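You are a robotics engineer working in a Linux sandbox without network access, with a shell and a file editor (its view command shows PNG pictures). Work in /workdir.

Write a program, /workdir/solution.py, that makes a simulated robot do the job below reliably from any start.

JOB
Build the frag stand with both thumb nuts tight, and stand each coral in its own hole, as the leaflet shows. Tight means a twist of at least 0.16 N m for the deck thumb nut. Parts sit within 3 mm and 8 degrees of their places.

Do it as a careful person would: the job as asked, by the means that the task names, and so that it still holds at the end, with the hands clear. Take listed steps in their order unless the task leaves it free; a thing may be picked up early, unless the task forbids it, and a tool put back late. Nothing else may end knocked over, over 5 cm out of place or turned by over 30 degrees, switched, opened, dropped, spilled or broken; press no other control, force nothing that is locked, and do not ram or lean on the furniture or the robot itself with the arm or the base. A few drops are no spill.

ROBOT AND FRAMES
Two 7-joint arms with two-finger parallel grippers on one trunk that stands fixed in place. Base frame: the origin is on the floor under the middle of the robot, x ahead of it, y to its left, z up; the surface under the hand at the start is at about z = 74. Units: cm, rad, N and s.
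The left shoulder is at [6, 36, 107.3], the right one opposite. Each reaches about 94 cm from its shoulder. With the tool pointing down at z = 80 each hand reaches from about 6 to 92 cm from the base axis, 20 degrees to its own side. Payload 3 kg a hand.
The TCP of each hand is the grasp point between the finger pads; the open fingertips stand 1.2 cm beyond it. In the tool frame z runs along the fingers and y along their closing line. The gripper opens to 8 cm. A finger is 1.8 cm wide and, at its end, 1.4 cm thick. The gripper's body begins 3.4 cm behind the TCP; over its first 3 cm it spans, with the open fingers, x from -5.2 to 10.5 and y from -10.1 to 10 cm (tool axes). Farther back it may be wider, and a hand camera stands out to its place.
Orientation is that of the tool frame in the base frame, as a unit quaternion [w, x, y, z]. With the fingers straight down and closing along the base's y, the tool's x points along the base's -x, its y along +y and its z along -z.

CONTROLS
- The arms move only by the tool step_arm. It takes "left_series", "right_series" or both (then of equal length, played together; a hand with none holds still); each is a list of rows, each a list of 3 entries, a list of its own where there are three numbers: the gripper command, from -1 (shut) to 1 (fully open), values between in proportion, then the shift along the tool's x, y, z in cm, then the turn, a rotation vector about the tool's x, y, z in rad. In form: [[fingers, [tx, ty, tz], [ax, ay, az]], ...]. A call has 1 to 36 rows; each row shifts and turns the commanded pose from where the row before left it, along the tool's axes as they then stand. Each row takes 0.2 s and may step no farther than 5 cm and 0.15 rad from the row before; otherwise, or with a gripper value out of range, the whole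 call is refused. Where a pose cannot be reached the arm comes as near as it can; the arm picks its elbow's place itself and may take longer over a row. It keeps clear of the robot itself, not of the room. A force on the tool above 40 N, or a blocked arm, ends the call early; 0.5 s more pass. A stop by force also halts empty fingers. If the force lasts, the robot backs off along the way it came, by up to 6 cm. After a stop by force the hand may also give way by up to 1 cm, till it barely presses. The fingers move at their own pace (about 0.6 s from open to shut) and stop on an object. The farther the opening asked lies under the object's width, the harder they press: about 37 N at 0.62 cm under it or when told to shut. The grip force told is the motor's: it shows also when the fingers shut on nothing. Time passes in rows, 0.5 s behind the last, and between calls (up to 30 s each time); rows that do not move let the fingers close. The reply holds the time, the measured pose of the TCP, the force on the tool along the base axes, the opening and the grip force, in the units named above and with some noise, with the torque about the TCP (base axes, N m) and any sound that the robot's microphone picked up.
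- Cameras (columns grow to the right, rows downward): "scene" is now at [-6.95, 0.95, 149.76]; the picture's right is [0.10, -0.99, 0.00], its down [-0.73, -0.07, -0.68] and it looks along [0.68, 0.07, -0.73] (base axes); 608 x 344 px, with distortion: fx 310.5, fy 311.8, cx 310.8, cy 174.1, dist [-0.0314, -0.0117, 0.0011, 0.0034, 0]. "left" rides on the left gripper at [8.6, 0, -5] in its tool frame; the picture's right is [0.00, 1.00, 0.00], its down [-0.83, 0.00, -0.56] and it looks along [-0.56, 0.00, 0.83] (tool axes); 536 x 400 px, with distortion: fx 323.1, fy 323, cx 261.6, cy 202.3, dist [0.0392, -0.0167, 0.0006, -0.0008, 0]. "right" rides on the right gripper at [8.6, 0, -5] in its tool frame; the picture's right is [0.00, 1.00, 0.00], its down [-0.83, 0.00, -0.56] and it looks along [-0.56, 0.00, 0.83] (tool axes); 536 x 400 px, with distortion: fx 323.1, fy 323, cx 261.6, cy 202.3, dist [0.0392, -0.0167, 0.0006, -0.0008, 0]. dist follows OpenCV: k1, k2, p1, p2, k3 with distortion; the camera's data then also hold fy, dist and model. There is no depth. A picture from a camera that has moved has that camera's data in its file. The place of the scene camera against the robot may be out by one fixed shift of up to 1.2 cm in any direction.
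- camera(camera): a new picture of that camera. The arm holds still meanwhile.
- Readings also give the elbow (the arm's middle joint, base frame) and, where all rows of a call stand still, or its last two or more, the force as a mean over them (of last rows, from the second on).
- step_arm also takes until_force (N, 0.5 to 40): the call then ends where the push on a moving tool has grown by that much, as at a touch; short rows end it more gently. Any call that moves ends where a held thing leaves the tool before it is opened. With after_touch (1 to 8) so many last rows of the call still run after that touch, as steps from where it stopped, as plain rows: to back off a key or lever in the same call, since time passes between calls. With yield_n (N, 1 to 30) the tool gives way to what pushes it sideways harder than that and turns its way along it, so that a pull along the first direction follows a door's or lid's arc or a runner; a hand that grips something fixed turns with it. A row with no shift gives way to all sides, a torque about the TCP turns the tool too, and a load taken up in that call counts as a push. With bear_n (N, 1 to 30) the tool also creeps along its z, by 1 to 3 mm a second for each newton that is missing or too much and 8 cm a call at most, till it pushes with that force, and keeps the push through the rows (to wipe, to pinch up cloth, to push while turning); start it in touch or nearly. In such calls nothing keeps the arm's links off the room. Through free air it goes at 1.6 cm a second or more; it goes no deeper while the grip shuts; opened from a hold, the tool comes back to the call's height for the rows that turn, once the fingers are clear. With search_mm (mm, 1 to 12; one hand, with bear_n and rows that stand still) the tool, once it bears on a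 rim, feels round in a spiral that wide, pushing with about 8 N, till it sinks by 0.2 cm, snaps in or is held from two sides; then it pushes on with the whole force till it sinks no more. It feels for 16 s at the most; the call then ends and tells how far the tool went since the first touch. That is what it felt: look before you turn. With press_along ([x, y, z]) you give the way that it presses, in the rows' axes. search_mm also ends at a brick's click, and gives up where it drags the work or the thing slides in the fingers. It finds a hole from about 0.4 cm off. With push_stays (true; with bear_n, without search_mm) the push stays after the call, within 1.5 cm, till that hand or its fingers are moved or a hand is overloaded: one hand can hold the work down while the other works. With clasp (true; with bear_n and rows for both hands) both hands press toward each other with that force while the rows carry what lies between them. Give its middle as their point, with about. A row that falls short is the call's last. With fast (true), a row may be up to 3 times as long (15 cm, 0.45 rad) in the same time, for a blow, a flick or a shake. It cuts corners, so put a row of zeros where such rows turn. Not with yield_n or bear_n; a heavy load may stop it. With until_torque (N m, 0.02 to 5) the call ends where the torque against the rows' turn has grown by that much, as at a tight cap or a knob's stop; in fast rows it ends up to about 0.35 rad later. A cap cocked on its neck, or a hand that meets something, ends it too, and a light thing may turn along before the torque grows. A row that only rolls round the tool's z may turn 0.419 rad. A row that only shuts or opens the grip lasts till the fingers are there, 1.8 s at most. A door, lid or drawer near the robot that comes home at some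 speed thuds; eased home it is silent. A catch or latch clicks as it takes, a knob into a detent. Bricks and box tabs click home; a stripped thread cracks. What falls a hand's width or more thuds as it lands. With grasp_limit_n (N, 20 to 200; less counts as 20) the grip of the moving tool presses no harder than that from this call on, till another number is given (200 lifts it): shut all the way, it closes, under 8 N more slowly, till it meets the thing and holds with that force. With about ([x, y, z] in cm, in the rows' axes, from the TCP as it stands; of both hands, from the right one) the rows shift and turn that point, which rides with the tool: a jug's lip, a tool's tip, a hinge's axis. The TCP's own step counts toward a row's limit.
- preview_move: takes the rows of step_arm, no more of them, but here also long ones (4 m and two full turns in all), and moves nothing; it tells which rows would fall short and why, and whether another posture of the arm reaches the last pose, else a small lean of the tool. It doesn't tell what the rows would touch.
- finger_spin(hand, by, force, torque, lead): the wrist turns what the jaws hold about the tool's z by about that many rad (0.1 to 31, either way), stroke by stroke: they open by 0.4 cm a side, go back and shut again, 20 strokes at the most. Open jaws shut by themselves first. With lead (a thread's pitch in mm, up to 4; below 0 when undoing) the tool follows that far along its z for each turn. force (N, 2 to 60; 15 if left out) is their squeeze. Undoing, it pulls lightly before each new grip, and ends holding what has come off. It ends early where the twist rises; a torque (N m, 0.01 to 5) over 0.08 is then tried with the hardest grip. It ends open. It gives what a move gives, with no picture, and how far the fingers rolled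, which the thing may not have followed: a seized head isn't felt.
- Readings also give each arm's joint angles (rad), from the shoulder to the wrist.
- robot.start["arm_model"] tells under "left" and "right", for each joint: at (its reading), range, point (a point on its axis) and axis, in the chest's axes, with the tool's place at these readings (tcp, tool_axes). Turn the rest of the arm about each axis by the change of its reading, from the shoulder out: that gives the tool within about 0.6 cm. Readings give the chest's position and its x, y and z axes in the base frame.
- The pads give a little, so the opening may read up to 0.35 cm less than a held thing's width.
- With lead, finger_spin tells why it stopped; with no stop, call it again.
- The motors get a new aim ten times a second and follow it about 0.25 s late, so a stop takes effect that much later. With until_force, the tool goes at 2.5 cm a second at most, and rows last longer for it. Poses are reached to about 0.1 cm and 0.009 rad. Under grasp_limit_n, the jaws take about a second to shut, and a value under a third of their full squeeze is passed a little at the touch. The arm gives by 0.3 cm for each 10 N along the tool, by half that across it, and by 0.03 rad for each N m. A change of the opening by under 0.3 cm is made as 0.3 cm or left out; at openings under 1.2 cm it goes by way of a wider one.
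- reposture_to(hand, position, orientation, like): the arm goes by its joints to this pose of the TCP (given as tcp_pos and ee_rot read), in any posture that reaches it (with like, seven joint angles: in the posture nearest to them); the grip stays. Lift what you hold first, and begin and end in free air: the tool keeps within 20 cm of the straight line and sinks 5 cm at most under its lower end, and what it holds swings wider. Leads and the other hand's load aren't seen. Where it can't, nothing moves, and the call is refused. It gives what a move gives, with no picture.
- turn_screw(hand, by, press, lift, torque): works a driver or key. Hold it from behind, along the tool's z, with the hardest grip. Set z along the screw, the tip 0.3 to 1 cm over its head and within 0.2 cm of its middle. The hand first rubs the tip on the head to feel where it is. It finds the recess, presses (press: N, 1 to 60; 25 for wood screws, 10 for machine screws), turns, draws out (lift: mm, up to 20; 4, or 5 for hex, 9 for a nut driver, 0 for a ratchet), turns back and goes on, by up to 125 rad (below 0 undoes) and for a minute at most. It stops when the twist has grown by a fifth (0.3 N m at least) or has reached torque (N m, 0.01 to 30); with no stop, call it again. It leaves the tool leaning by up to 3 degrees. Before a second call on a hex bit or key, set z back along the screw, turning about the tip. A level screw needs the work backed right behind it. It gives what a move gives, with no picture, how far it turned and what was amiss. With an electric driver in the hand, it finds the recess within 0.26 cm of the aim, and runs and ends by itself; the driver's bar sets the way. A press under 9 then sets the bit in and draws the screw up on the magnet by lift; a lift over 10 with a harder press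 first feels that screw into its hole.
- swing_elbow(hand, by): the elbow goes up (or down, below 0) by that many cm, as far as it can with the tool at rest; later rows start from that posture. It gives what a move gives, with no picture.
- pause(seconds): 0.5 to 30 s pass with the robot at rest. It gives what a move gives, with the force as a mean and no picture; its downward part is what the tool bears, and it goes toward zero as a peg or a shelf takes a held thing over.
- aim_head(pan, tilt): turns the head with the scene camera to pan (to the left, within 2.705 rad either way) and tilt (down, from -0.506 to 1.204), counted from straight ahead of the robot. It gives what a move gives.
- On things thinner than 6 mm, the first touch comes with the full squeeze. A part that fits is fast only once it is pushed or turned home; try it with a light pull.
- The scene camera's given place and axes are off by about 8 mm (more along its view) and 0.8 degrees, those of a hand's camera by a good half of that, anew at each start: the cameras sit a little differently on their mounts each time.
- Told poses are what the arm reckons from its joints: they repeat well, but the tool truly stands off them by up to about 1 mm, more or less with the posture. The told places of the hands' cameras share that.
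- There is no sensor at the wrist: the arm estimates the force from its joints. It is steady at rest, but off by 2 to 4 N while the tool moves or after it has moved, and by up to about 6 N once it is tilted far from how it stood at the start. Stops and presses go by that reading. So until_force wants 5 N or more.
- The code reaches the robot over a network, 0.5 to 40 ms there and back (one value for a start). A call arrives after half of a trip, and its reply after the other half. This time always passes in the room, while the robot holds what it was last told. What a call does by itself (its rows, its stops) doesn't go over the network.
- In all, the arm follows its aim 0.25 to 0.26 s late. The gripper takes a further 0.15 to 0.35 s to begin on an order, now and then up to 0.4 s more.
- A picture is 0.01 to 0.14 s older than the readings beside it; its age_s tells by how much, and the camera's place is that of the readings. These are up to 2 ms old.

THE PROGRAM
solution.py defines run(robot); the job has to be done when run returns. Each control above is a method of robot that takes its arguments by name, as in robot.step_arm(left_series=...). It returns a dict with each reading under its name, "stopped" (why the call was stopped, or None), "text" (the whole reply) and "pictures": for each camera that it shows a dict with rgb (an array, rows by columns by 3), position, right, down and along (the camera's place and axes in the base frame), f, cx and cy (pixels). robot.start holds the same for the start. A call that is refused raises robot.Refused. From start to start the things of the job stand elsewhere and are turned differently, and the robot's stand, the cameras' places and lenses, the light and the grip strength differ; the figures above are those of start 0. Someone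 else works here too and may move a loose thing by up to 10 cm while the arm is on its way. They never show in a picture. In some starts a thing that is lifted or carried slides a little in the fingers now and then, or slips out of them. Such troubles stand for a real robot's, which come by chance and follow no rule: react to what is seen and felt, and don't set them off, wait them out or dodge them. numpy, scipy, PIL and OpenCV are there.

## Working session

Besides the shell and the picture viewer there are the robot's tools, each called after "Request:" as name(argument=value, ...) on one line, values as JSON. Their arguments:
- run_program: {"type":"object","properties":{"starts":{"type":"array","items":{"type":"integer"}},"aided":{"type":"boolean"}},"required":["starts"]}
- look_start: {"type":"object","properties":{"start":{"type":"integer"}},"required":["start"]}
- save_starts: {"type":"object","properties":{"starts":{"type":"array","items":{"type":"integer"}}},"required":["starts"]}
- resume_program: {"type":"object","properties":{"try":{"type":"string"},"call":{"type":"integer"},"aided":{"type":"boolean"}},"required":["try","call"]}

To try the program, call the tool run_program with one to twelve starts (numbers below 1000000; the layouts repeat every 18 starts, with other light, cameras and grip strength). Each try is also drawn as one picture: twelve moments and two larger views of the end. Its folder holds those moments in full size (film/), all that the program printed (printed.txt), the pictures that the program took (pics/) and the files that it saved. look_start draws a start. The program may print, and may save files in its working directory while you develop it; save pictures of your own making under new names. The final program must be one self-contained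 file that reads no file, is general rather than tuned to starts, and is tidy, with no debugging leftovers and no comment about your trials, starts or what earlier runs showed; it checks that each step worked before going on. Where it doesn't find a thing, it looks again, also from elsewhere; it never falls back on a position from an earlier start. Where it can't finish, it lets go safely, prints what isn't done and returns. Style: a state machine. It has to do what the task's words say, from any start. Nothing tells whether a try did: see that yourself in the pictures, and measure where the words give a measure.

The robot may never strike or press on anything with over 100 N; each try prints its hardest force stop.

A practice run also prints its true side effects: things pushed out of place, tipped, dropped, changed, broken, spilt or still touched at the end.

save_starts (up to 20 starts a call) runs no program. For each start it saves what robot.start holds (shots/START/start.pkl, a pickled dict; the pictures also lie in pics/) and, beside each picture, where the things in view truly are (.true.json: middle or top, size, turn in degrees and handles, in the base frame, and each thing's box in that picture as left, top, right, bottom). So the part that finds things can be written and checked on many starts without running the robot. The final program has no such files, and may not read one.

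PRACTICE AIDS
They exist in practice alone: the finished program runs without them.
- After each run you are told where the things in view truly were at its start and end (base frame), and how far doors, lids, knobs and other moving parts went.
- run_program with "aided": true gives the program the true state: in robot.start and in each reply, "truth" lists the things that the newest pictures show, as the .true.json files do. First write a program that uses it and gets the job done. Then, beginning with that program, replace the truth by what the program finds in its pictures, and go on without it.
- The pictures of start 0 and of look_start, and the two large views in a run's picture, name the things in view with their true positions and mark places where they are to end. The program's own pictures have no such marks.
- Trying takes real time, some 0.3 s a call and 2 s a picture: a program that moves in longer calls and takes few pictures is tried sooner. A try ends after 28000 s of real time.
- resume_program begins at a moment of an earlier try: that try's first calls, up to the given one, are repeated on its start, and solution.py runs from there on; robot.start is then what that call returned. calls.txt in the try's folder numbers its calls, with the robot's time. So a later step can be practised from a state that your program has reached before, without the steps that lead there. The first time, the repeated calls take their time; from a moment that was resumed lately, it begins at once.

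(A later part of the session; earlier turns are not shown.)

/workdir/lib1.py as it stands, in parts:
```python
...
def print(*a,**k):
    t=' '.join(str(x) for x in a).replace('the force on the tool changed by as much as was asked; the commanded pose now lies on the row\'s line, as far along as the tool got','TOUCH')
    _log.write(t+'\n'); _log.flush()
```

Request:
run_program(starts=[224,225,226,227,228,229,230,231,232,233,234,235])

```text
start 224: the program ran to its end; ended at 1076 s after 742 calls; force stops 0; side effects: none; picture: runs/060_start224/film.png
truly, at the start (base frame, cm): frag stand base middle [66.1, -1.8, 78.3], turned -89.0 degrees; upper deck middle [54.3, -5.1, 76.2], turned -86.0 degrees; deck spacer middle [46.7, 15.8, 76.0], turned -143.0 degrees; deck spacer middle [55.8, -41.9, 76.0], turned -100.0 degrees; purple branch coral middle [46.3, -22.0, 77.3], turned 120.0 degrees; green branch coral middle [53.1, -31.0, 77.3], turned 167.0 degrees; pink branch coral middle [53.3, 29.5, 77.3], turned 47.0 degrees; blue branch coral middle [77.5, -14.5, 77.3], turned -173.0 degrees; yellow branch coral middle [52.3, -25.1, 77.3], turned 56.0 degrees; red dome coral middle [67.2, 15.0, 75.5], turned -132.0 degrees; green polyp coral middle [64.0, -38.9, 76.1], turned -39.0 degrees; teal dome coral middle [76.5, 33.6, 76.2], turned 31.0 degrees; orange polyp coral middle [76.4, -0.4, 76.1], turned 93.0 degrees; yellow dome coral middle [46.9, -15.7, 76.2], turned -1.0 degrees; purple polyp coral middle [68.5, 40.0, 76.1], turned -64.0 degrees; deck thumb nut middle [47.5, 33.7, 74.8], turned 116.0 degrees
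truly, at the end (base frame, cm): frag stand base middle [65.9, -1.4, 78.3], turned -89.0 degrees; upper deck middle [69.2, -1.3, 81.4], turned -89.0 degrees; deck spacer middle [69.0, 12.2, 79.0], turned -134.0 degrees; deck spacer middle [69.4, -14.8, 79.0], turned -82.0 degrees; purple branch coral middle [69.1, 7.9, 83.5], turned 130.0 degrees; green branch coral middle [69.0, 3.3, 83.5], turned -174.0 degrees; pink branch coral middle [69.2, -1.2, 83.5], turned 17.0 degrees; blue branch coral middle [69.2, -5.9, 83.5], turned 167.0 degrees; yellow branch coral middle [69.4, -10.4, 83.5], turned 60.0 degrees; red dome coral middle [62.0, 10.6, 77.6], turned -131.0 degrees; green polyp coral middle [62.1, 5.8, 77.5], turned -9.0 degrees; teal dome coral middle [62.1, 1.1, 77.6], turned 50.0 degrees; orange polyp coral middle [62.2, -3.7, 77.5], turned 54.0 degrees; yellow dome coral middle [62.3, -8.7, 77.6], turned 28.0 degrees; purple polyp coral middle [62.3, -13.5, 77.5], turned -24.0 degrees; deck thumb nut middle [69.0, 12.2, 82.6], turned 82.0 degrees
The stand is built and every coral stands in its hole.

start 225: the program ran to its end; ended at 800 s after 598 calls; force stops 0; side effects: none; picture: runs/060_start225/film.png
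truly, at the start (base frame, cm): frag stand base middle [61.5, 11.7, 78.3], turned -85.0 degrees; upper deck middle [49.6, 10.6, 76.2], turned -84.0 degrees; deck spacer middle [78.4, 6.2, 76.0], turned -155.0 degrees; deck spacer middle [44.5, 7.2, 76.0], turned -5.0 degrees; purple branch coral middle [47.3, -19.1, 77.3], turned 20.0 degrees; green branch coral middle [73.1, 7.6, 77.3], turned -69.0 degrees; pink branch coral middle [76.3, 27.5, 77.3], turned 46.0 degrees; blue branch coral middle [74.6, -4.5, 77.3], turned -15.0 degrees; yellow branch coral middle [70.6, -25.0, 77.3], turned 72.0 degrees; red dome coral middle [48.7, 38.7, 76.2], turned -105.0 degrees; green polyp coral middle [54.5, -14.4, 76.1], turned -121.0 degrees; teal dome coral middle [79.6, 16.3, 76.2], turned 77.0 degrees; orange polyp coral middle [49.3, 47.0, 76.1], turned 25.0 degrees; yellow dome coral middle [92.0, -15.3, 76.2], turned -57.0 degrees; purple polyp coral middle [57.4, 52.5, 76.1], turned 83.0 degrees; deck thumb nut middle [42.5, 29.2, 74.8], turned 110.0 degrees
truly, at the end (base frame, cm): frag stand base middle [61.6, 11.6, 78.3], turned -85.0 degrees; upper deck middle [64.9, 11.8, 81.4], turned -85.0 degrees; deck spacer middle [66.0, -1.6, 79.0], turned -165.0 degrees; deck spacer middle [63.7, 25.2, 79.0], turned 14.0 degrees; purple branch coral middle [64.2, 20.9, 83.5], turned 70.0 degrees; green branch coral middle [64.5, 16.3, 83.5], turned -149.0 degrees; pink branch coral middle [64.9, 11.9, 83.5], turned 6.0 degrees; blue branch coral middle [65.4, 7.3, 83.5], turned -25.0 degrees; yellow branch coral middle [65.7, 2.6, 83.5], turned 122.0 degrees; red dome coral middle [56.8, 23.3, 77.6], turned -104.0 degrees; green polyp coral middle [57.2, 18.4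, 77.5], turned -101.0 degrees; teal dome coral middle [57.6, 13.7, 77.6], turned 67.0 degrees; orange polyp coral middle [58.0, 8.9, 77.5], turned -45.0 degrees; yellow dome coral middle [58.4, 4.0, 77.6], turned -67.0 degrees; purple polyp coral middle [58.8, -0.8, 77.5], turned 133.0 degrees; deck thumb nut middle [63.7, 25.3, 82.6], turned 120.0 degrees
The stand is built and every coral stands in its hole.

start 226: the program ran to its end; ended at 984 s after 706 calls; force stops 0; side effects: none; picture: runs/060_start226/film.png
truly, at the start (base frame, cm): frag stand base middle [56.4, -3.0, 78.3], turned -93.0 degrees; upper deck middle [44.2, -3.8, 76.2], turned -92.0 degrees; deck spacer middle [37.4, 1.5, 76.0], turned 159.0 degrees; deck spacer middle [69.9, -17.9, 76.0], turned -138.0 degrees; purple branch coral middle [67.9, -39.5, 77.3], turned -91.0 degrees; green branch coral middle [66.7, -0.2, 77.3], turned -53.0 degrees; pink branch coral middle [74.4, 0.4, 77.3], turned -156.0 degrees; blue branch coral middle [62.7, -21.3, 77.3], turned -2.0 degrees; yellow branch coral middle [47.6, -40.4, 77.3], turned 57.0 degrees; red dome coral middle [65.9, 35.0, 76.2], turned 113.0 degrees; green polyp coral middle [69.9, -12.0, 76.1], turned 35.0 degrees; teal dome coral middle [44.8, 17.4, 76.2], turned -170.0 degrees; orange polyp coral middle [47.1, 34.5, 76.1], turned -141.0 degrees; yellow dome coral middle [40.5, -30.0, 76.2], turned -30.0 degrees; purple polyp coral middle [59.7, 13.9, 75.5], turned 28.0 degrees; deck thumb nut middle [44.4, 24.3, 74.8], turned 5.0 degrees
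truly, at the end (base frame, cm): frag stand base middle [56.3, -3.1, 78.3], turned -94.0 degrees; upper deck middle [59.6, -3.2, 81.4], turned -94.0 degrees; deck spacer middle [58.8, -16.7, 79.0], turned -129.0 degrees; purple branch coral middle [60.1, 6.0, 83.5], turned -51.0 degrees; green branch coral middle [59.8, 1.3, 83.5], turned -123.0 degrees; pink branch coral middle [59.5, -3.3, 83.5], turned -53.0 degrees; blue branch coral middle [59.3, -7.8, 83.5], turned 17.0 degrees; yellow branch coral middle [58.9, -12.5, 83.5], turned -140.0 degrees; red dome coral middle [53.3, 9.2, 77.6], turned 123.0 degrees; green polyp coral middle [53.0, 4.4, 77.5], turned -118.0 degrees; teal dome coral middle [52.7, -0.4, 77.6], turned -85.0 degrees; orange polyp coral middle [52.4, -5.3, 77.5], turned 179.0 degrees; yellow dome coral middle [52.1, -10.1, 77.6], turned -40.0 degrees; purple polyp coral middle [51.8, -14.8, 77.5], turned -174.0 degrees; deck thumb nut middle [60.5, 10.2, 82.6], turned -17.0 degrees; deck thumb nut middle [58.8, -16.8, 82.6], turned -63.0 degrees
The stand is built and every coral stands in its hole.

start 227: the program ran to its end; ended at 785 s after 564 calls; force stops 0; side effects: none; picture: runs/060_start227/film.png
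truly, at the start (base frame, cm): frag stand base middle [56.8, -11.8, 78.3], turned -94.0 degrees; upper deck middle [42.7, -18.5, 76.2], turned -91.0 degrees; deck spacer middle [43.9, 14.6, 76.0], turned -41.0 degrees; deck spacer middle [64.5, -53.2, 76.0], turned -178.0 degrees; purple branch coral middle [40.8, -37.4, 77.3], turned -100.0 degrees; green branch coral middle [74.8, -19.3, 77.3], turned 78.0 degrees; pink branch coral middle [74.9, -9.8, 77.3], turned 6.0 degrees; blue branch coral middle [73.5, -40.3, 77.3], turned -85.0 degrees; yellow branch coral middle [44.7, -50.0, 77.3], turned -83.0 degrees; red dome coral middle [73.3, 6.0, 76.2], turned 121.0 degrees; green polyp coral middle [67.2, -25.5, 76.1], turned 75.0 degrees; teal dome coral middle [69.9, -14.5, 76.2], turned -87.0 degrees; orange polyp coral middle [47.4, 25.6, 76.1], turned -149.0 degrees; yellow dome coral middle [71.9, -53.7, 76.2], turned 21.0 degrees; purple polyp coral middle [46.9, 3.1, 76.1], turned -94.0 degrees; deck thumb nut middle [76.4, 23.3, 74.8], turned 161.0 degrees
truly, at the end (base frame, cm): frag stand base middle [56.5, -12.0, 78.3], turned -94.0 degrees; upper deck middle [59.8, -12.3, 81.4], turned -94.0 degrees; deck spacer middle [60.5, 1.3, 79.0], turned -50.0 degrees; deck spacer middle [59.0, -25.7, 79.0], turned -150.0 degrees; purple branch coral middle [60.3, -3.1, 83.5], turned -63.0 degrees; green branch coral middle [59.9, -7.7, 83.5], turned -162.0 degrees; pink branch coral middle [59.7, -12.2, 83.5], turned 26.0 degrees; blue branch coral middle [59.5, -16.9, 83.5], turned -44.0 degrees; yellow branch coral middle [59.2, -21.4, 83.5], turned -43.0 degrees; red dome coral middle [53.6, 0.2, 77.6], turned 121.0 degrees; green polyp coral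 middle [53.1, -4.5, 77.5], turned -86.0 degrees; teal dome coral middle [52.8, -9.4, 77.6], turned 153.0 degrees; orange polyp coral middle [52.5, -14.3, 77.5], turned -129.0 degrees; yellow dome coral middle [52.2, -19.1, 77.6], turned 50.0 degrees; purple polyp coral middle [51.9, -23.9, 77.5], turned -84.0 degrees; deck thumb nut middle [60.6, 1.2, 82.6], turned 104.0 degrees
The stand is built and every coral stands in its hole.

start 228: the program ran to its end; ended at 911 s after 667 calls; force stops 0; side effects: none; picture: runs/060_start228/film.png
truly, at the start (base frame, cm): frag stand base middle [63.6, 10.5, 78.3], turned -92.0 degrees; upper deck middle [48.7, 8.5, 76.2], turned -82.0 degrees; deck spacer middle [77.8, 15.2, 76.0], turned 97.0 degrees; deck spacer middle [58.8, -32.5, 76.0], turned -142.0 degrees; purple branch coral middle [63.9, -28.1, 75.4], turned -165.0 degrees; green branch coral middle [48.6, -32.5, 77.3], turned 130.0 degrees; pink branch coral middle [76.1, 3.9, 77.3], turned 11.0 degrees; blue branch coral middle [81.2, -16.7, 77.3], turned -94.0 degrees; yellow branch coral middle [69.9, -30.1, 77.3], turned 43.0 degrees; red dome coral middle [71.0, 53.2, 76.2], turned -155.0 degrees; green polyp coral middle [49.3, -12.6, 76.1], turned 10.0 degrees; teal dome coral middle [54.9, 44.7, 76.2], turned -164.0 degrees; orange polyp coral middle [76.0, 24.4, 76.1], turned -161.0 degrees; yellow dome coral middle [76.9, -5.8, 76.2], turned -93.0 degrees; purple polyp coral middle [51.9, 25.1, 76.1], turned 133.0 degrees; deck thumb nut middle [61.9, 46.1, 74.8], turned -17.0 degrees
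truly, at the end (base frame, cm): frag stand base middle [63.4, 10.6, 78.3], turned -92.0 degrees; upper deck middle [66.7, 10.4, 81.4], turned -92.0 degrees; deck spacer middle [67.3, 23.9, 79.0], turned 108.0 degrees; deck spacer middle [66.2, -3.0, 79.0], turned -111.0 degrees; purple branch coral middle [67.0, 19.6, 83.5], turned -88.0 degrees; green branch coral middle [66.8, 15.0, 83.5], turned -170.0 degrees; pink branch coral middle [66.6, 10.5, 83.5], turned 80.0 degrees; blue branch coral middle [66.6, 5.7, 83.5], turned -43.0 degrees; yellow branch coral middle [66.4, 1.3, 83.5], turned 73.0 degrees; red dome coral middle [60.2, 22.8, 77.6], turned -174.0 degrees; green polyp coral middle [59.9, 18.0, 77.5], turned 15.0 degrees; teal dome coral middle [59.7, 13.1, 77.6], turned -98.0 degrees; orange polyp coral middle [59.5, 8.2, 77.5], turned -36.0 degrees; yellow dome coral middle [59.3, 3.4, 77.6], turned -163.0 degrees; purple polyp coral middle [59.2, -1.3, 77.5], turned 131.0 degrees; deck thumb nut middle [67.2, 23.9, 82.6], turned -66.0 degrees
The stand is built and every coral stands in its hole.

start 229: the program ran to its end; ended at 2519 s after 1793 calls; force stops 0; side effects: none; picture: runs/060_start229/film.png
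truly, at the start (base frame, cm): frag stand base middle [63.4, -2.4, 78.3], turned 94.0 degrees; upper deck middle [51.2, 0.4, 76.2], turned -83.0 degrees; deck spacer middle [71.2, 18.1, 76.0], turned 26.0 degrees; deck spacer middle [45.0, -0.4, 76.0], turned -102.0 degrees; purple branch coral middle [77.2, -15.6, 77.3], turned -17.0 degrees; green branch coral middle [52.3, -18.3, 77.3], turned -98.0 degrees; pink branch coral middle [51.9, 39.1, 77.3], turned -76.0 degrees; blue branch coral middle [80.3, -8.7, 77.3], turned 60.0 degrees; yellow branch coral middle [80.4, -35.4, 77.3], turned -19.0 degrees; red dome coral middle [64.4, 39.7, 76.2], turned 116.0 degrees; green polyp coral middle [77.0, 0.1, 76.1], turned 124.0 degrees; teal dome coral middle [48.2, 32.8, 76.2], turned -169.0 degrees; orange polyp coral middle [81.2, 39.0, 76.1], turned 104.0 degrees; yellow dome coral middle [51.2, -34.1, 76.2], turned -46.0 degrees; purple polyp coral middle [46.9, 26.0, 76.1], turned -177.0 degrees; deck thumb nut middle [77.6, 19.2, 74.8], turned 91.0 degrees
truly, at the end (base frame, cm): frag stand base middle [62.7, -2.7, 78.3], turned 93.0 degrees; upper deck middle [59.4, -2.9, 81.4], turned -87.0 degrees; deck spacer middle [58.8, 10.7, 79.0], turned 5.0 degrees; deck spacer middle [60.0, -16.3, 79.0], turned -142.0 degrees; purple branch coral middle [59.9, -12.1, 83.5], turned 2.0 degrees; green branch coral middle [59.7, -7.6, 83.5], turned -59.0 degrees; pink branch coral middle [59.4, -2.8, 83.5], turned -116.0 degrees; blue branch coral middle [59.2, 1.8, 83.5], turned 108.0 degrees; yellow branch coral middle [59.1, 6.3, 83.5], turned 20.0 degrees; red dome coral middle [67.0, -14.4, 77.6], turned -170.0 degrees; green polyp coral middle [66.8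, -9.8, 77.5], turned 110.0 degrees; teal dome coral middle [66.4, -4.8, 77.6], turned -179.0 degrees; orange polyp coral middle [66.3, -0.2, 77.5], turned 56.0 degrees; yellow dome coral middle [66.1, 4.7, 77.6], turned 114.0 degrees; purple polyp coral middle [65.9, 9.5, 77.5], turned 143.0 degrees; deck thumb nut middle [58.8, 10.7, 82.6], turned 48.0 degrees
approach: the red dome coral is not where it was
lift: the right hand did not come up freely: stopped in row 5 (right hand): the held thing left the tool; the commanded pose is now the measured one
The stand is built and every coral stands in its hole.

start 230: the program ran to its end; ended at 947 s after 670 calls; force stops 0; side effects: none; picture: runs/060_start230/film.png
truly, at the start (base frame, cm): frag stand base middle [63.0, -0.7, 78.3], turned -86.0 degrees; upper deck middle [50.8, -0.1, 76.2], turned -92.0 degrees; deck spacer middle [62.4, 36.3, 76.0], turned -80.0 degrees; deck spacer middle [62.0, -39.3, 76.0], turned 37.0 degrees; purple branch coral middle [76.1, -36.4, 77.3], turned -134.0 degrees; green branch coral middle [76.8, -24.9, 77.3], turned -90.0 degrees; pink branch coral middle [76.0, 13.3, 75.2], turned 168.0 degrees; blue branch coral middle [50.9, -25.1, 77.3], turned -42.0 degrees; yellow branch coral middle [78.3, -7.9, 77.3], turned -45.0 degrees; red dome coral middle [72.1, 41.5, 76.2], turned -7.0 degrees; green polyp coral middle [59.0, -34.4, 76.1], turned 20.0 degrees; teal dome coral middle [53.2, 36.6, 76.2], turned -21.0 degrees; orange polyp coral middle [47.4, 25.7, 76.1], turned 91.0 degrees; yellow dome coral middle [83.2, -26.9, 76.2], turned -146.0 degrees; purple polyp coral middle [77.5, -2.1, 76.1], turned -64.0 degrees; deck thumb nut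 middle [79.3, 4.0, 74.8], turned 174.0 degrees
truly, at the end (base frame, cm): frag stand base middle [62.5, -1.2, 78.3], turned -89.0 degrees; upper deck middle [65.8, -1.1, 81.4], turned -89.0 degrees; deck spacer middle [65.5, 12.3, 79.0], turned -82.0 degrees; deck spacer middle [66.1, -14.6, 79.0], turned 53.0 degrees; purple branch coral middle [65.5, 8.1, 83.5], turned -57.0 degrees; green branch coral middle [65.7, 3.4, 83.5], turned -23.0 degrees; pink branch coral middle [65.8, -1.1, 83.5], turned -88.0 degrees; blue branch coral middle [65.9, -5.6, 83.5], turned -22.0 degrees; yellow branch coral middle [65.9, -10.3, 83.5], turned 75.0 degrees; red dome coral middle [58.4, 10.8, 77.6], turned 2.0 degrees; green polyp coral middle [58.6, 6.0, 77.5], turned 74.0 degrees; teal dome coral middle [58.6, 1.2, 77.6], turned 28.0 degrees; orange polyp coral middle [58.7, -3.6, 77.5], turned 57.0 degrees; yellow dome coral middle [58.8, -8.4, 77.6], turned -126.0 degrees; purple polyp coral middle [58.9, -13.3, 77.5], turned -174.0 degrees; deck thumb nut middle [65.5, 12.4, 82.6], turned -151.0 degrees
approach: the black spacer is not where it was
The stand is built and every coral stands in its hole.

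start 231: the program ran to its end; ended at 1049 s after 728 calls; force stops 0; side effects: none; picture: runs/060_start231/film.png
truly, at the start (base frame, cm): frag stand base middle [66.1, -9.6, 78.3], turned -92.0 degrees; upper deck middle [54.8, -9.0, 76.2], turned -88.0 degrees; deck spacer middle [47.7, -6.7, 76.0], turned -68.0 degrees; deck spacer middle [54.4, -46.6, 76.0], turned -73.0 degrees; purple branch coral middle [72.4, -47.4, 77.3], turned 52.0 degrees; green branch coral middle [80.3, -11.1, 77.3], turned 1.0 degrees; pink branch coral middle [58.9, 31.1, 77.3], turned 167.0 degrees; blue branch coral middle [73.6, -24.5, 75.3], turned -15.0 degrees; yellow branch coral middle [54.8, -29.7, 77.3], turned 104.0 degrees; red dome coral middle [54.7, 11.9, 76.2], turned 139.0 degrees; green polyp coral middle [53.0, -39.8, 76.1], turned 139.0 degrees; teal dome coral middle [65.4, 32.2, 76.2], turned -103.0 degrees; orange polyp coral middle [79.8, 4.3, 76.1], turned 99.0 degrees; yellow dome coral middle [83.9, -19.2, 75.6], turned -72.0 degrees; purple polyp coral middle [55.4, 18.8, 76.1], turned -114.0 degrees; deck thumb nut middle [53.8, 24.6, 74.8], turned -141.0 degrees
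truly, at the end (base frame, cm): frag stand base middle [66.2, -9.5, 78.3], turned -93.0 degrees; upper deck middle [69.5, -9.6, 81.4], turned -93.0 degrees; deck spacer middle [70.1, 3.8, 79.0], turned -48.0 degrees; deck spacer middle [68.8, -23.2, 79.0], turned -53.0 degrees; purple branch coral middle [70.0, -0.4, 83.5], turned 82.0 degrees; green branch coral middle [69.7, -5.1, 83.5], turned -119.0 degrees; pink branch coral middle [69.6, -9.5, 83.5], turned 127.0 degrees; blue branch coral middle [69.3, -14.3, 83.5], turned -61.0 degrees; yellow branch coral middle [69.0, -18.9, 83.5], turned 134.0 degrees; red dome coral middle [63.0, 2.8, 77.6], turned 159.0 degrees; green polyp coral middle [62.8, -2.0, 77.5], turned 138.0 degrees; teal dome coral middle [62.6, -6.8, 77.6], turned -75.0 degrees; orange polyp coral middle [62.3, -11.7, 77.5], turned 120.0 degrees; yellow dome coral middle [62.0, -16.5, 77.6], turned 54.0 degrees; purple polyp coral middle [61.8, -21.4, 77.5], turned -103.0 degrees; deck thumb nut middle [70.2, 3.8, 82.6], turned -144.0 degrees
The stand is built and every coral stands in its hole.

start 232: the program ran to its end; ended at 952 s after 662 calls; force stops 0; side effects: none; picture: runs/060_start232/film.png
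truly, at the start (base frame, cm): frag stand base middle [52.9, 3.1, 78.3], turned -88.0 degrees; upper deck middle [37.9, 6.2, 76.2], turned -83.0 degrees; deck spacer middle [38.8, 38.7, 76.0], turned -18.0 degrees; deck spacer middle [45.9, -21.6, 76.0], turned 66.0 degrees; purple branch coral middle [74.2, -25.2, 77.3], turned 151.0 degrees; green branch coral middle [38.4, -13.0, 77.3], turned -82.0 degrees; pink branch coral middle [67.9, 12.2, 77.3], turned -81.0 degrees; blue branch coral middle [47.1, -31.7, 77.3], turned -105.0 degrees; yellow branch coral middle [66.9, -6.9, 77.3], turned 126.0 degrees; red dome coral middle [65.1, 33.8, 76.2], turned 21.0 degrees; green polyp coral middle [67.4, -15.0, 76.1], turned 176.0 degrees; teal dome coral middle [65.2, 24.1, 76.2], turned -66.0 degrees; orange polyp coral middle [41.1, 28.7, 76.1], turned -58.0 degrees; yellow dome coral middle [66.6, 6.4, 76.2], turned 180.0 degrees; purple polyp coral middle [69.6, 44.1, 76.1], turned 163.0 degrees; deck thumb nut middle [51.6, 41.8, 74.8], turned 25.0 degrees
truly, at the end (base frame, cm): frag stand base middle [53.2, 3.3, 78.3], turned -91.0 degrees; upper deck middle [56.5, 3.4, 81.4], turned -91.0 degrees; deck spacer middle [56.6, 16.7, 79.0], turned -42.0 degrees; deck spacer middle [56.3, -10.2, 79.0], turned 63.0 degrees; purple branch coral middle [56.6, 12.6, 83.5], turned -179.0 degrees; green branch coral middle [56.5, 8.0, 83.5], turned 38.0 degrees; pink branch coral middle [56.4, 3.4, 83.5], turned 178.0 degrees; blue branch coral middle [56.4, -1.2, 83.5], turned -36.0 degrees; yellow branch coral middle [56.3, -5.7, 83.5], turned 86.0 degrees; red dome coral middle [49.6, 15.5, 77.6], turned 13.0 degrees; green polyp coral middle [49.6, 10.6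, 77.5], turned 122.0 degrees; teal dome coral middle [49.4, 5.7, 77.6], turned -56.0 degrees; orange polyp coral middle [49.4, 1.0, 77.5], turned -88.0 degrees; yellow dome coral middle [49.3, -3.9, 77.6], turned 62.0 degrees; purple polyp coral middle [49.2, -8.7, 77.5], turned 108.0 degrees; deck thumb nut middle [56.6, 16.8, 82.6], turned -1.0 degrees
lift: the left hand did not come up freely: stopped in row 5 (left hand): the held thing left the tool; the commanded pose is now the measured one
lift: the right arm did not get there: stopped in row 2 (right hand): the held thing left the tool; the commanded pose is now the measured one
The stand is built and every coral stands in its hole.

start 233: the program ran to its end; ended at 1108 s after 796 calls; force stops 1, the hardest at 40 N; side effects: none; picture: runs/060_start233/film.png
truly, at the start (base frame, cm): frag stand base middle [61.6, 3.2, 78.3], turned -80.0 degrees; upper deck middle [50.3, 1.3, 76.2], turned -82.0 degrees; deck spacer middle [48.0, 33.0, 76.0], turned 98.0 degrees; deck spacer middle [45.6, -9.2, 76.0], turned -76.0 degrees; purple branch coral middle [57.1, -40.3, 77.3], turned 143.0 degrees; green branch coral middle [77.7, -25.3, 77.3], turned 67.0 degrees; pink branch coral middle [80.9, 24.9, 77.3], turned -35.0 degrees; blue branch coral middle [72.6, 0.8, 77.3], turned 58.0 degrees; yellow branch coral middle [81.8, -6.3, 77.3], turned 173.0 degrees; red dome coral middle [54.3, 39.3, 76.2], turned 173.0 degrees; green polyp coral middle [52.8, -35.1, 76.1], turned -123.0 degrees; teal dome coral middle [43.0, 22.2, 76.2], turned -168.0 degrees; orange polyp coral middle [77.9, 35.8, 75.5], turned 94.0 degrees; yellow dome coral middle [58.4, -32.7, 75.5],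 turned 102.0 degrees; purple polyp coral middle [73.9, 12.2, 76.1], turned -111.0 degrees; deck thumb nut middle [57.6, 21.5, 74.8], turned 7.0 degrees
truly, at the end (base frame, cm): frag stand base middle [61.3, 3.1, 78.3], turned -81.0 degrees; upper deck middle [64.5, 3.5, 81.4], turned -81.0 degrees; deck spacer middle [62.4, 17.0, 79.0], turned 86.0 degrees; deck spacer middle [66.7, -9.8, 79.0], turned -56.0 degrees; purple branch coral middle [63.0, 12.7, 83.5], turned -178.0 degrees; green branch coral middle [63.7, 8.0, 83.5], turned -150.0 degrees; pink branch coral middle [64.6, 3.5, 83.5], turned -88.0 degrees; blue branch coral middle [65.3, -1.0, 83.5], turned -22.0 degrees; yellow branch coral middle [65.9, -5.7, 83.5], turned -97.0 degrees; red dome coral middle [55.7, 14.3, 77.6], turned -147.0 degrees; green polyp coral middle [56.4, 9.7, 77.5], turned -88.0 degrees; teal dome coral middle [57.2, 4.9, 77.6], turned -97.0 degrees; orange polyp coral middle [57.9, 0.1, 77.5], turned 175.0 degrees; yellow dome coral middle [58.9, -4.7, 77.6], turned -120.0 degrees; purple polyp coral middle [59.6, -9.3, 77.5], turned 159.0 degrees; deck thumb nut middle [62.5, 16.9, 82.6], turned 28.0 degrees
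carry: the left arm did not get there: stopped in row 3 (left hand): the held thing left the tool; the commanded pose is now the measured one
The stand is built and every coral stands in its hole.

start 234: the program ran to its end; ended at 1019 s after 739 calls; force stops 0; side effects: none; picture: runs/060_start234/film.png
truly, at the start (base frame, cm): frag stand base middle [68.7, 6.7, 78.3], turned -66.0 degrees; upper deck middle [51.5, 2.1, 76.2], turned -87.0 degrees; deck spacer middle [55.2, 42.7, 76.0], turned -155.0 degrees; deck spacer middle [46.5, -1.0, 76.0], turned 99.0 degrees; purple branch coral middle [83.6, -20.2, 77.3], turned -142.0 degrees; green branch coral middle [64.2, -14.4, 77.3], turned 150.0 degrees; pink branch coral middle [78.8, 31.0, 77.3], turned -120.0 degrees; blue branch coral middle [58.5, -37.1, 77.3], turned -151.0 degrees; yellow branch coral middle [51.4, -16.9, 77.3], turned -61.0 degrees; red dome coral middle [52.1, 22.2, 76.2], turned -117.0 degrees; green polyp coral middle [72.8, -13.3, 76.1], turned -105.0 degrees; teal dome coral middle [48.2, 27.9, 76.2], turned 101.0 degrees; orange polyp coral middle [53.8, 28.0, 76.1], turned -169.0 degrees; yellow dome coral middle [50.9, -22.4, 76.2], turned 19.0 degrees; purple polyp coral middle [81.1, 39.4, 76.1], turned -93.0 degrees; deck thumb nut middle [78.4, 44.8, 74.8], turned 36.0 degrees
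truly, at the end (base frame, cm): frag stand base middle [68.6, 6.5, 78.3], turned -66.0 degrees; upper deck middle [71.6, 7.8, 81.4], turned -67.0 degrees; deck spacer middle [66.2, 20.2, 79.0], turned 177.0 degrees; deck spacer middle [76.9, -4.5, 79.0], turned 69.0 degrees; purple branch coral middle [67.9, 16.2, 83.5], turned -74.0 degrees; green branch coral middle [69.7, 12.0, 83.5], turned 170.0 degrees; pink branch coral middle [71.5, 7.8, 83.5], turned -140.0 degrees; blue branch coral middle [73.4, 3.5, 83.5], turned -71.0 degrees; yellow branch coral middle [75.2, -0.7, 83.5], turned -51.0 degrees; red dome coral middle [60.3, 16.1, 77.6], turned -138.0 degrees; green polyp coral middle [62.2, 11.7, 77.5], turned -16.0 degrees; teal dome coral middle [64.1, 7.3, 77.6], turned 133.0 degrees; orange polyp coral middle [66.0, 2.9, 77.5], turned -153.0 degrees; yellow dome coral middle [68.1, -1.6, 77.6], turned 29.0 degrees; purple polyp coral middle [69.9, -6.0, 77.5], turned -33.0 degrees; deck thumb nut middle [66.2, 20.2, 82.6], turned -21.0 degrees
take: the blue nut is not where it was
carry: the right arm did not get there: stopped in row 7 (right hand): the held thing left the tool; the commanded pose is now the measured one
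The stand is built and every coral stands in its hole.

start 235: the program ran to its end; ended at 839 s after 591 calls; force stops 0; side effects: none; picture: runs/060_start235/film.png
truly, at the start (base frame, cm): frag stand base middle [55.3, -9.8, 78.3], turned -74.0 degrees; upper deck middle [41.1, -12.1, 76.2], turned -80.0 degrees; deck spacer middle [70.9, 3.3, 76.0], turned 119.0 degrees; deck spacer middle [48.1, -38.3, 76.0], turned -4.0 degrees; purple branch coral middle [44.1, -45.9, 77.3], turned -97.0 degrees; green branch coral middle [71.8, -33.6, 77.3], turned -129.0 degrees; pink branch coral middle [41.6, 13.0, 77.3], turned -8.0 degrees; blue branch coral middle [51.3, -46.0, 77.3], turned 84.0 degrees; yellow branch coral middle [42.2, -36.4, 77.3], turned -83.0 degrees; red dome coral middle [39.0, 7.4, 76.2], turned 31.0 degrees; green polyp coral middle [69.8, -23.1, 76.1], turned 97.0 degrees; teal dome coral middle [39.5, 24.4, 76.2], turned 23.0 degrees; orange polyp coral middle [68.7, 10.3, 76.1], turned 81.0 degrees; yellow dome coral middle [57.0, -45.2, 76.2], turned 72.0 degrees; purple polyp coral middle [50.8, 34.2, 76.1], turned 163.0 degrees; deck thumb nut middle [62.4, 9.7, 74.8], turned 1.0 degrees
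truly, at the end (base frame, cm): frag stand base middle [55.1, -9.2, 78.3], turned -74.0 degrees; upper deck middle [58.2, -8.2, 81.4], turned -74.0 degrees; deck spacer middle [62.0, -21.3, 79.0], turned -3.0 degrees; purple branch coral middle [55.7, 0.5, 83.5], turned -47.0 degrees; green branch coral middle [56.9, -4.0, 83.5], turned -68.0 degrees; pink branch coral middle [58.2, -8.3, 83.5], turned -9.0 degrees; blue branch coral middle [59.4, -12.7, 83.5], turned 174.0 degrees; yellow branch coral middle [60.8, -17.1, 83.5], turned -52.0 degrees; red dome coral middle [48.2, 1.3, 77.6], turned 81.0 degrees; green polyp coral middle [49.5, -3.2, 77.5], turned -45.0 degrees; teal dome coral middle [51.0, -7.8, 77.6], turned 103.0 degrees; orange polyp coral middle [52.2, -12.6, 77.5], turned 52.0 degrees; yellow dome coral middle [53.5, -17.2, 77.6], turned 123.0 degrees; purple polyp coral middle [54.8, -21.8, 77.5], turned 123.0 degrees; deck thumb nut middle [54.6, 4.7, 82.6], turned 38.0 degrees; deck thumb nut middle [62.0, -21.3, 82.6], turned 168.0 degrees
The stand is built and every coral stands in its hole.
```

```bash
cd /workdir; cat tmp/ends.py; python tmp/ends.py 060; ls runs/060_start233; grep -n -i "force on\|above 40\|stopped" runs/060_start233/calls.txt | head; head -c 1500 runs/060_start233/calls.txt
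```

```text
import sys,glob,cv2,json,numpy as np
ims=[]
for d in sorted(glob.glob(f'/workdir/runs/{sys.argv[1]}_start*')):
    f=sorted(glob.glob(d+'/pics/*_right.png'))[-1]; im=cv2.imread(f)[::-1,::-1].copy()
    cv2.putText(im,d.split('start')[1],(5,20),0,.7,(0,0,255),2); ims.append(im)
while len(ims)%3: ims.append(np.zeros_like(ims[0]))
cv2.imwrite('/workdir/tmp/a.png',np.vstack([np.hstack(ims[i:i+3]) for i in range(0,len(ims),3)]))
calls.txt
film
film.png
pics
printed.txt
solution.py
1 3.1 s step_arm
2 3.1 s camera
3 3.2 s camera
4 5.1 s step_arm
5 5.1 s camera
6 5.1 s camera
7 7.2 s step_arm
8 7.3 s camera
9 7.3 s camera
10 9.6 s step_arm
11 9.6 s camera
12 9.7 s camera
13 12.4 s step_arm
14 12.4 s camera
15 12.5 s camera
16 14.6 s step_arm
17 14.6 s camera
18 14.7 s camera
19 17.5 s step_arm
20 17.5 s camera
21 17.5 s camera
22 21.0 s step_arm
23 21.1 s camera
24 21.1 s camera
25 28.1 s preview_move
26 31.5 s step_arm
27 31.6 s preview_move
28 35.3 s step_arm
29 35.3 s camera
30 35.4 s preview_move
31 38.5 s step_arm
32 38.5 s camera
33 38.6 s preview_move
34 41.7 s step_arm
35 41.7 s preview_move
36 45.0 s step_arm
37 45.0 s camera
38 45.1 s preview_move
39 48.2 s step_arm
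40 48.2 s camera
41 78.3 s preview_move
42 80.8 s step_arm
43 80.8 s preview_move
44 84.3 s step_arm
45 84.4 s camera
46 84.4 s preview_move
47 86.3 s step_arm
48 86.3 s camera
49 86.4 s preview_move
50 87.3 s step_arm
51 87.3 s camera
52 87.6 s preview_move
53 90.2 s step_arm
54 90.3 s camera
55 90.6 s preview_move
56 91.3 s step_arm
57 92.1 s step_arm
58 94.1 s step_arm
59 94.9 s step_arm
60 95.6 s step_arm
61 96.9 s step_arm
62 98.5 s step_arm
63 99.4 s step_arm
64 99.4 s preview_move
65 103.9 s step_arm
66 104.0 s preview_move
67 108.2 s step_arm
68 109.5 s step_arm
69 109.5 s camera
70 109.6 s camera
71 112.7 s step_arm
72 114.8 s step_arm
73 116.2 s step_arm
74 117.3 s step_arm
75 118.6 s step_arm
76 118.7 s preview_move
77 122.8 s step_arm
78 124.0 s preview_move
79 127.1 s st
```

View /workdir/tmp/a.png

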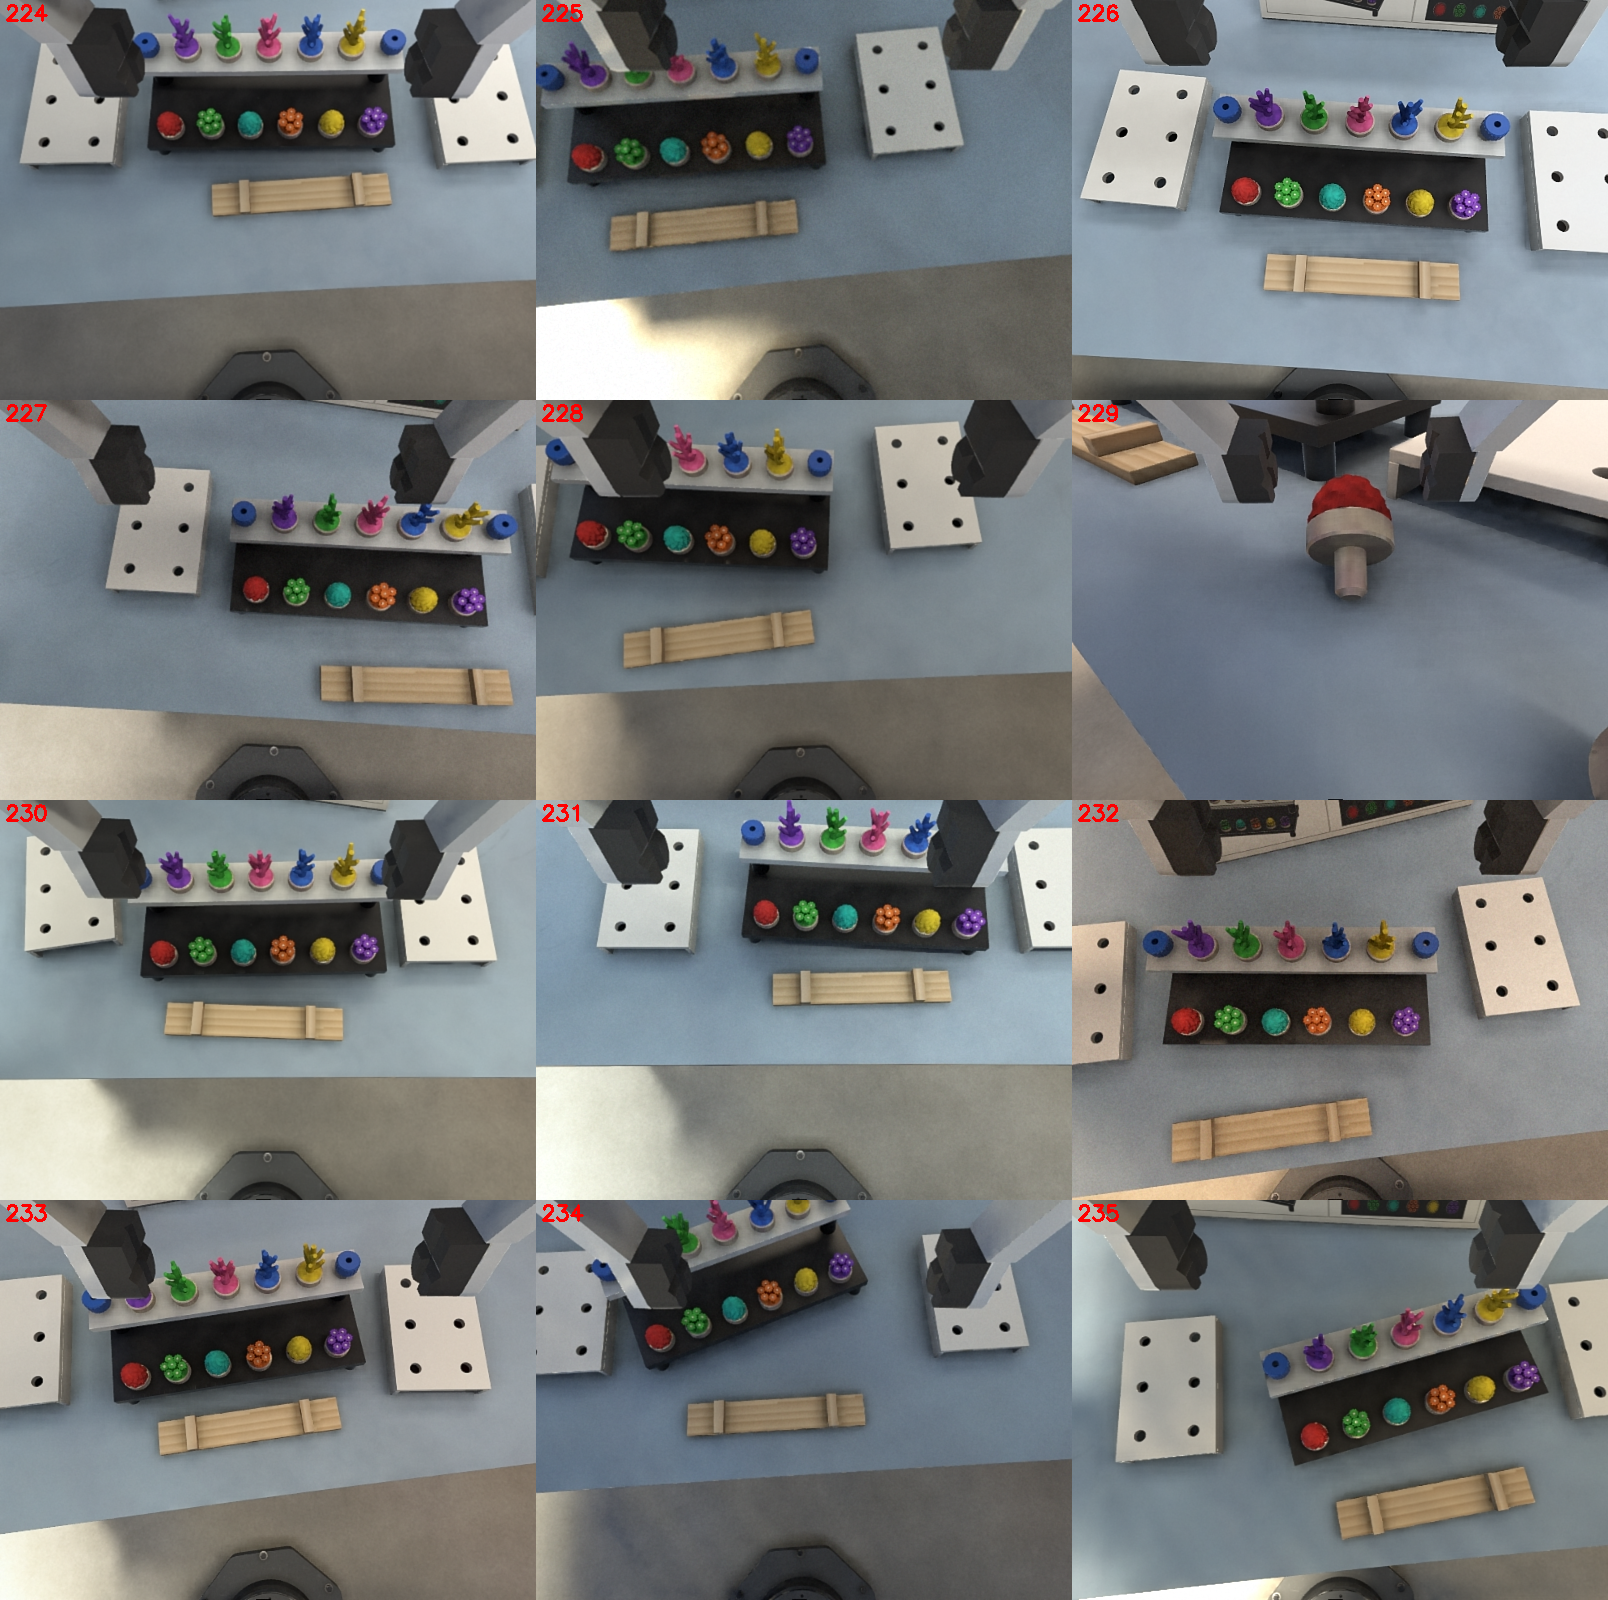

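View /workdir/runs/060_start229/film.png

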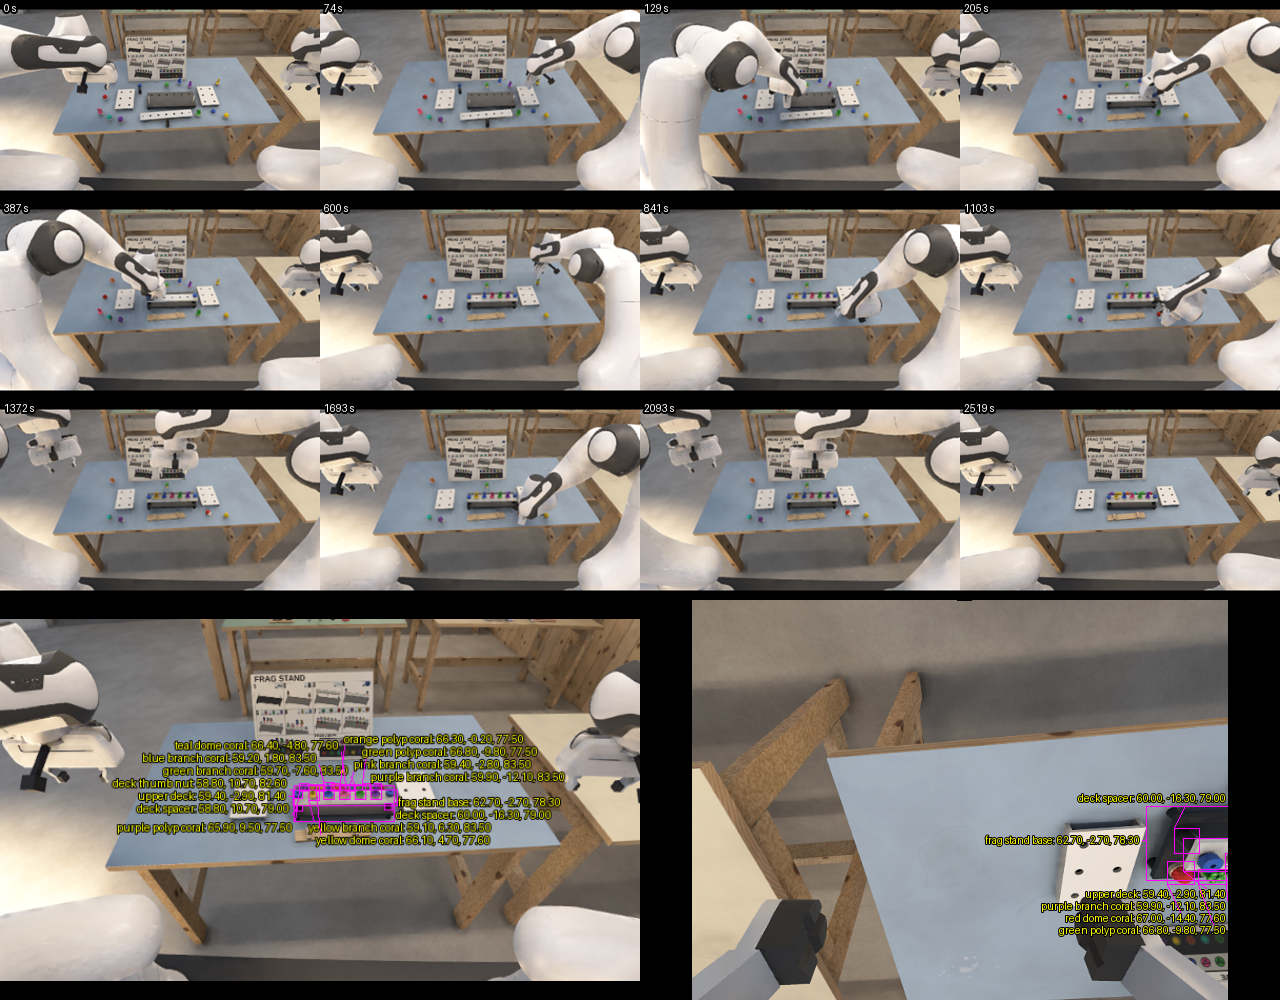

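```bash
cd /workdir; ls runs/060_start229/pics | wc -l; ls runs/060_start229/pics | sort -n | tail -4; ls runs/060_start229/film; python -c "
import cv2,glob
for f in sorted(glob.glob('runs/060_start229/film/*'))[-3:]: print(f, cv2.imread(f).shape)"
```

```text
1128
1854_left.json
1854_left.png
1855_right.json
1855_right.png
00_0s.png
01_74s.png
02_129s.png
03_205s.png
04_387s.png
05_600s.png
06_841s.png
07_1103s.png
08_1372s.png
09_1693s.png
10_2093s.png
11_2519s.png
runs/060_start229/film/09_1693s.png (400, 640, 3)
runs/060_start229/film/10_2093s.png (400, 640, 3)
runs/060_start229/film/11_2519s.png (400, 640, 3)
```

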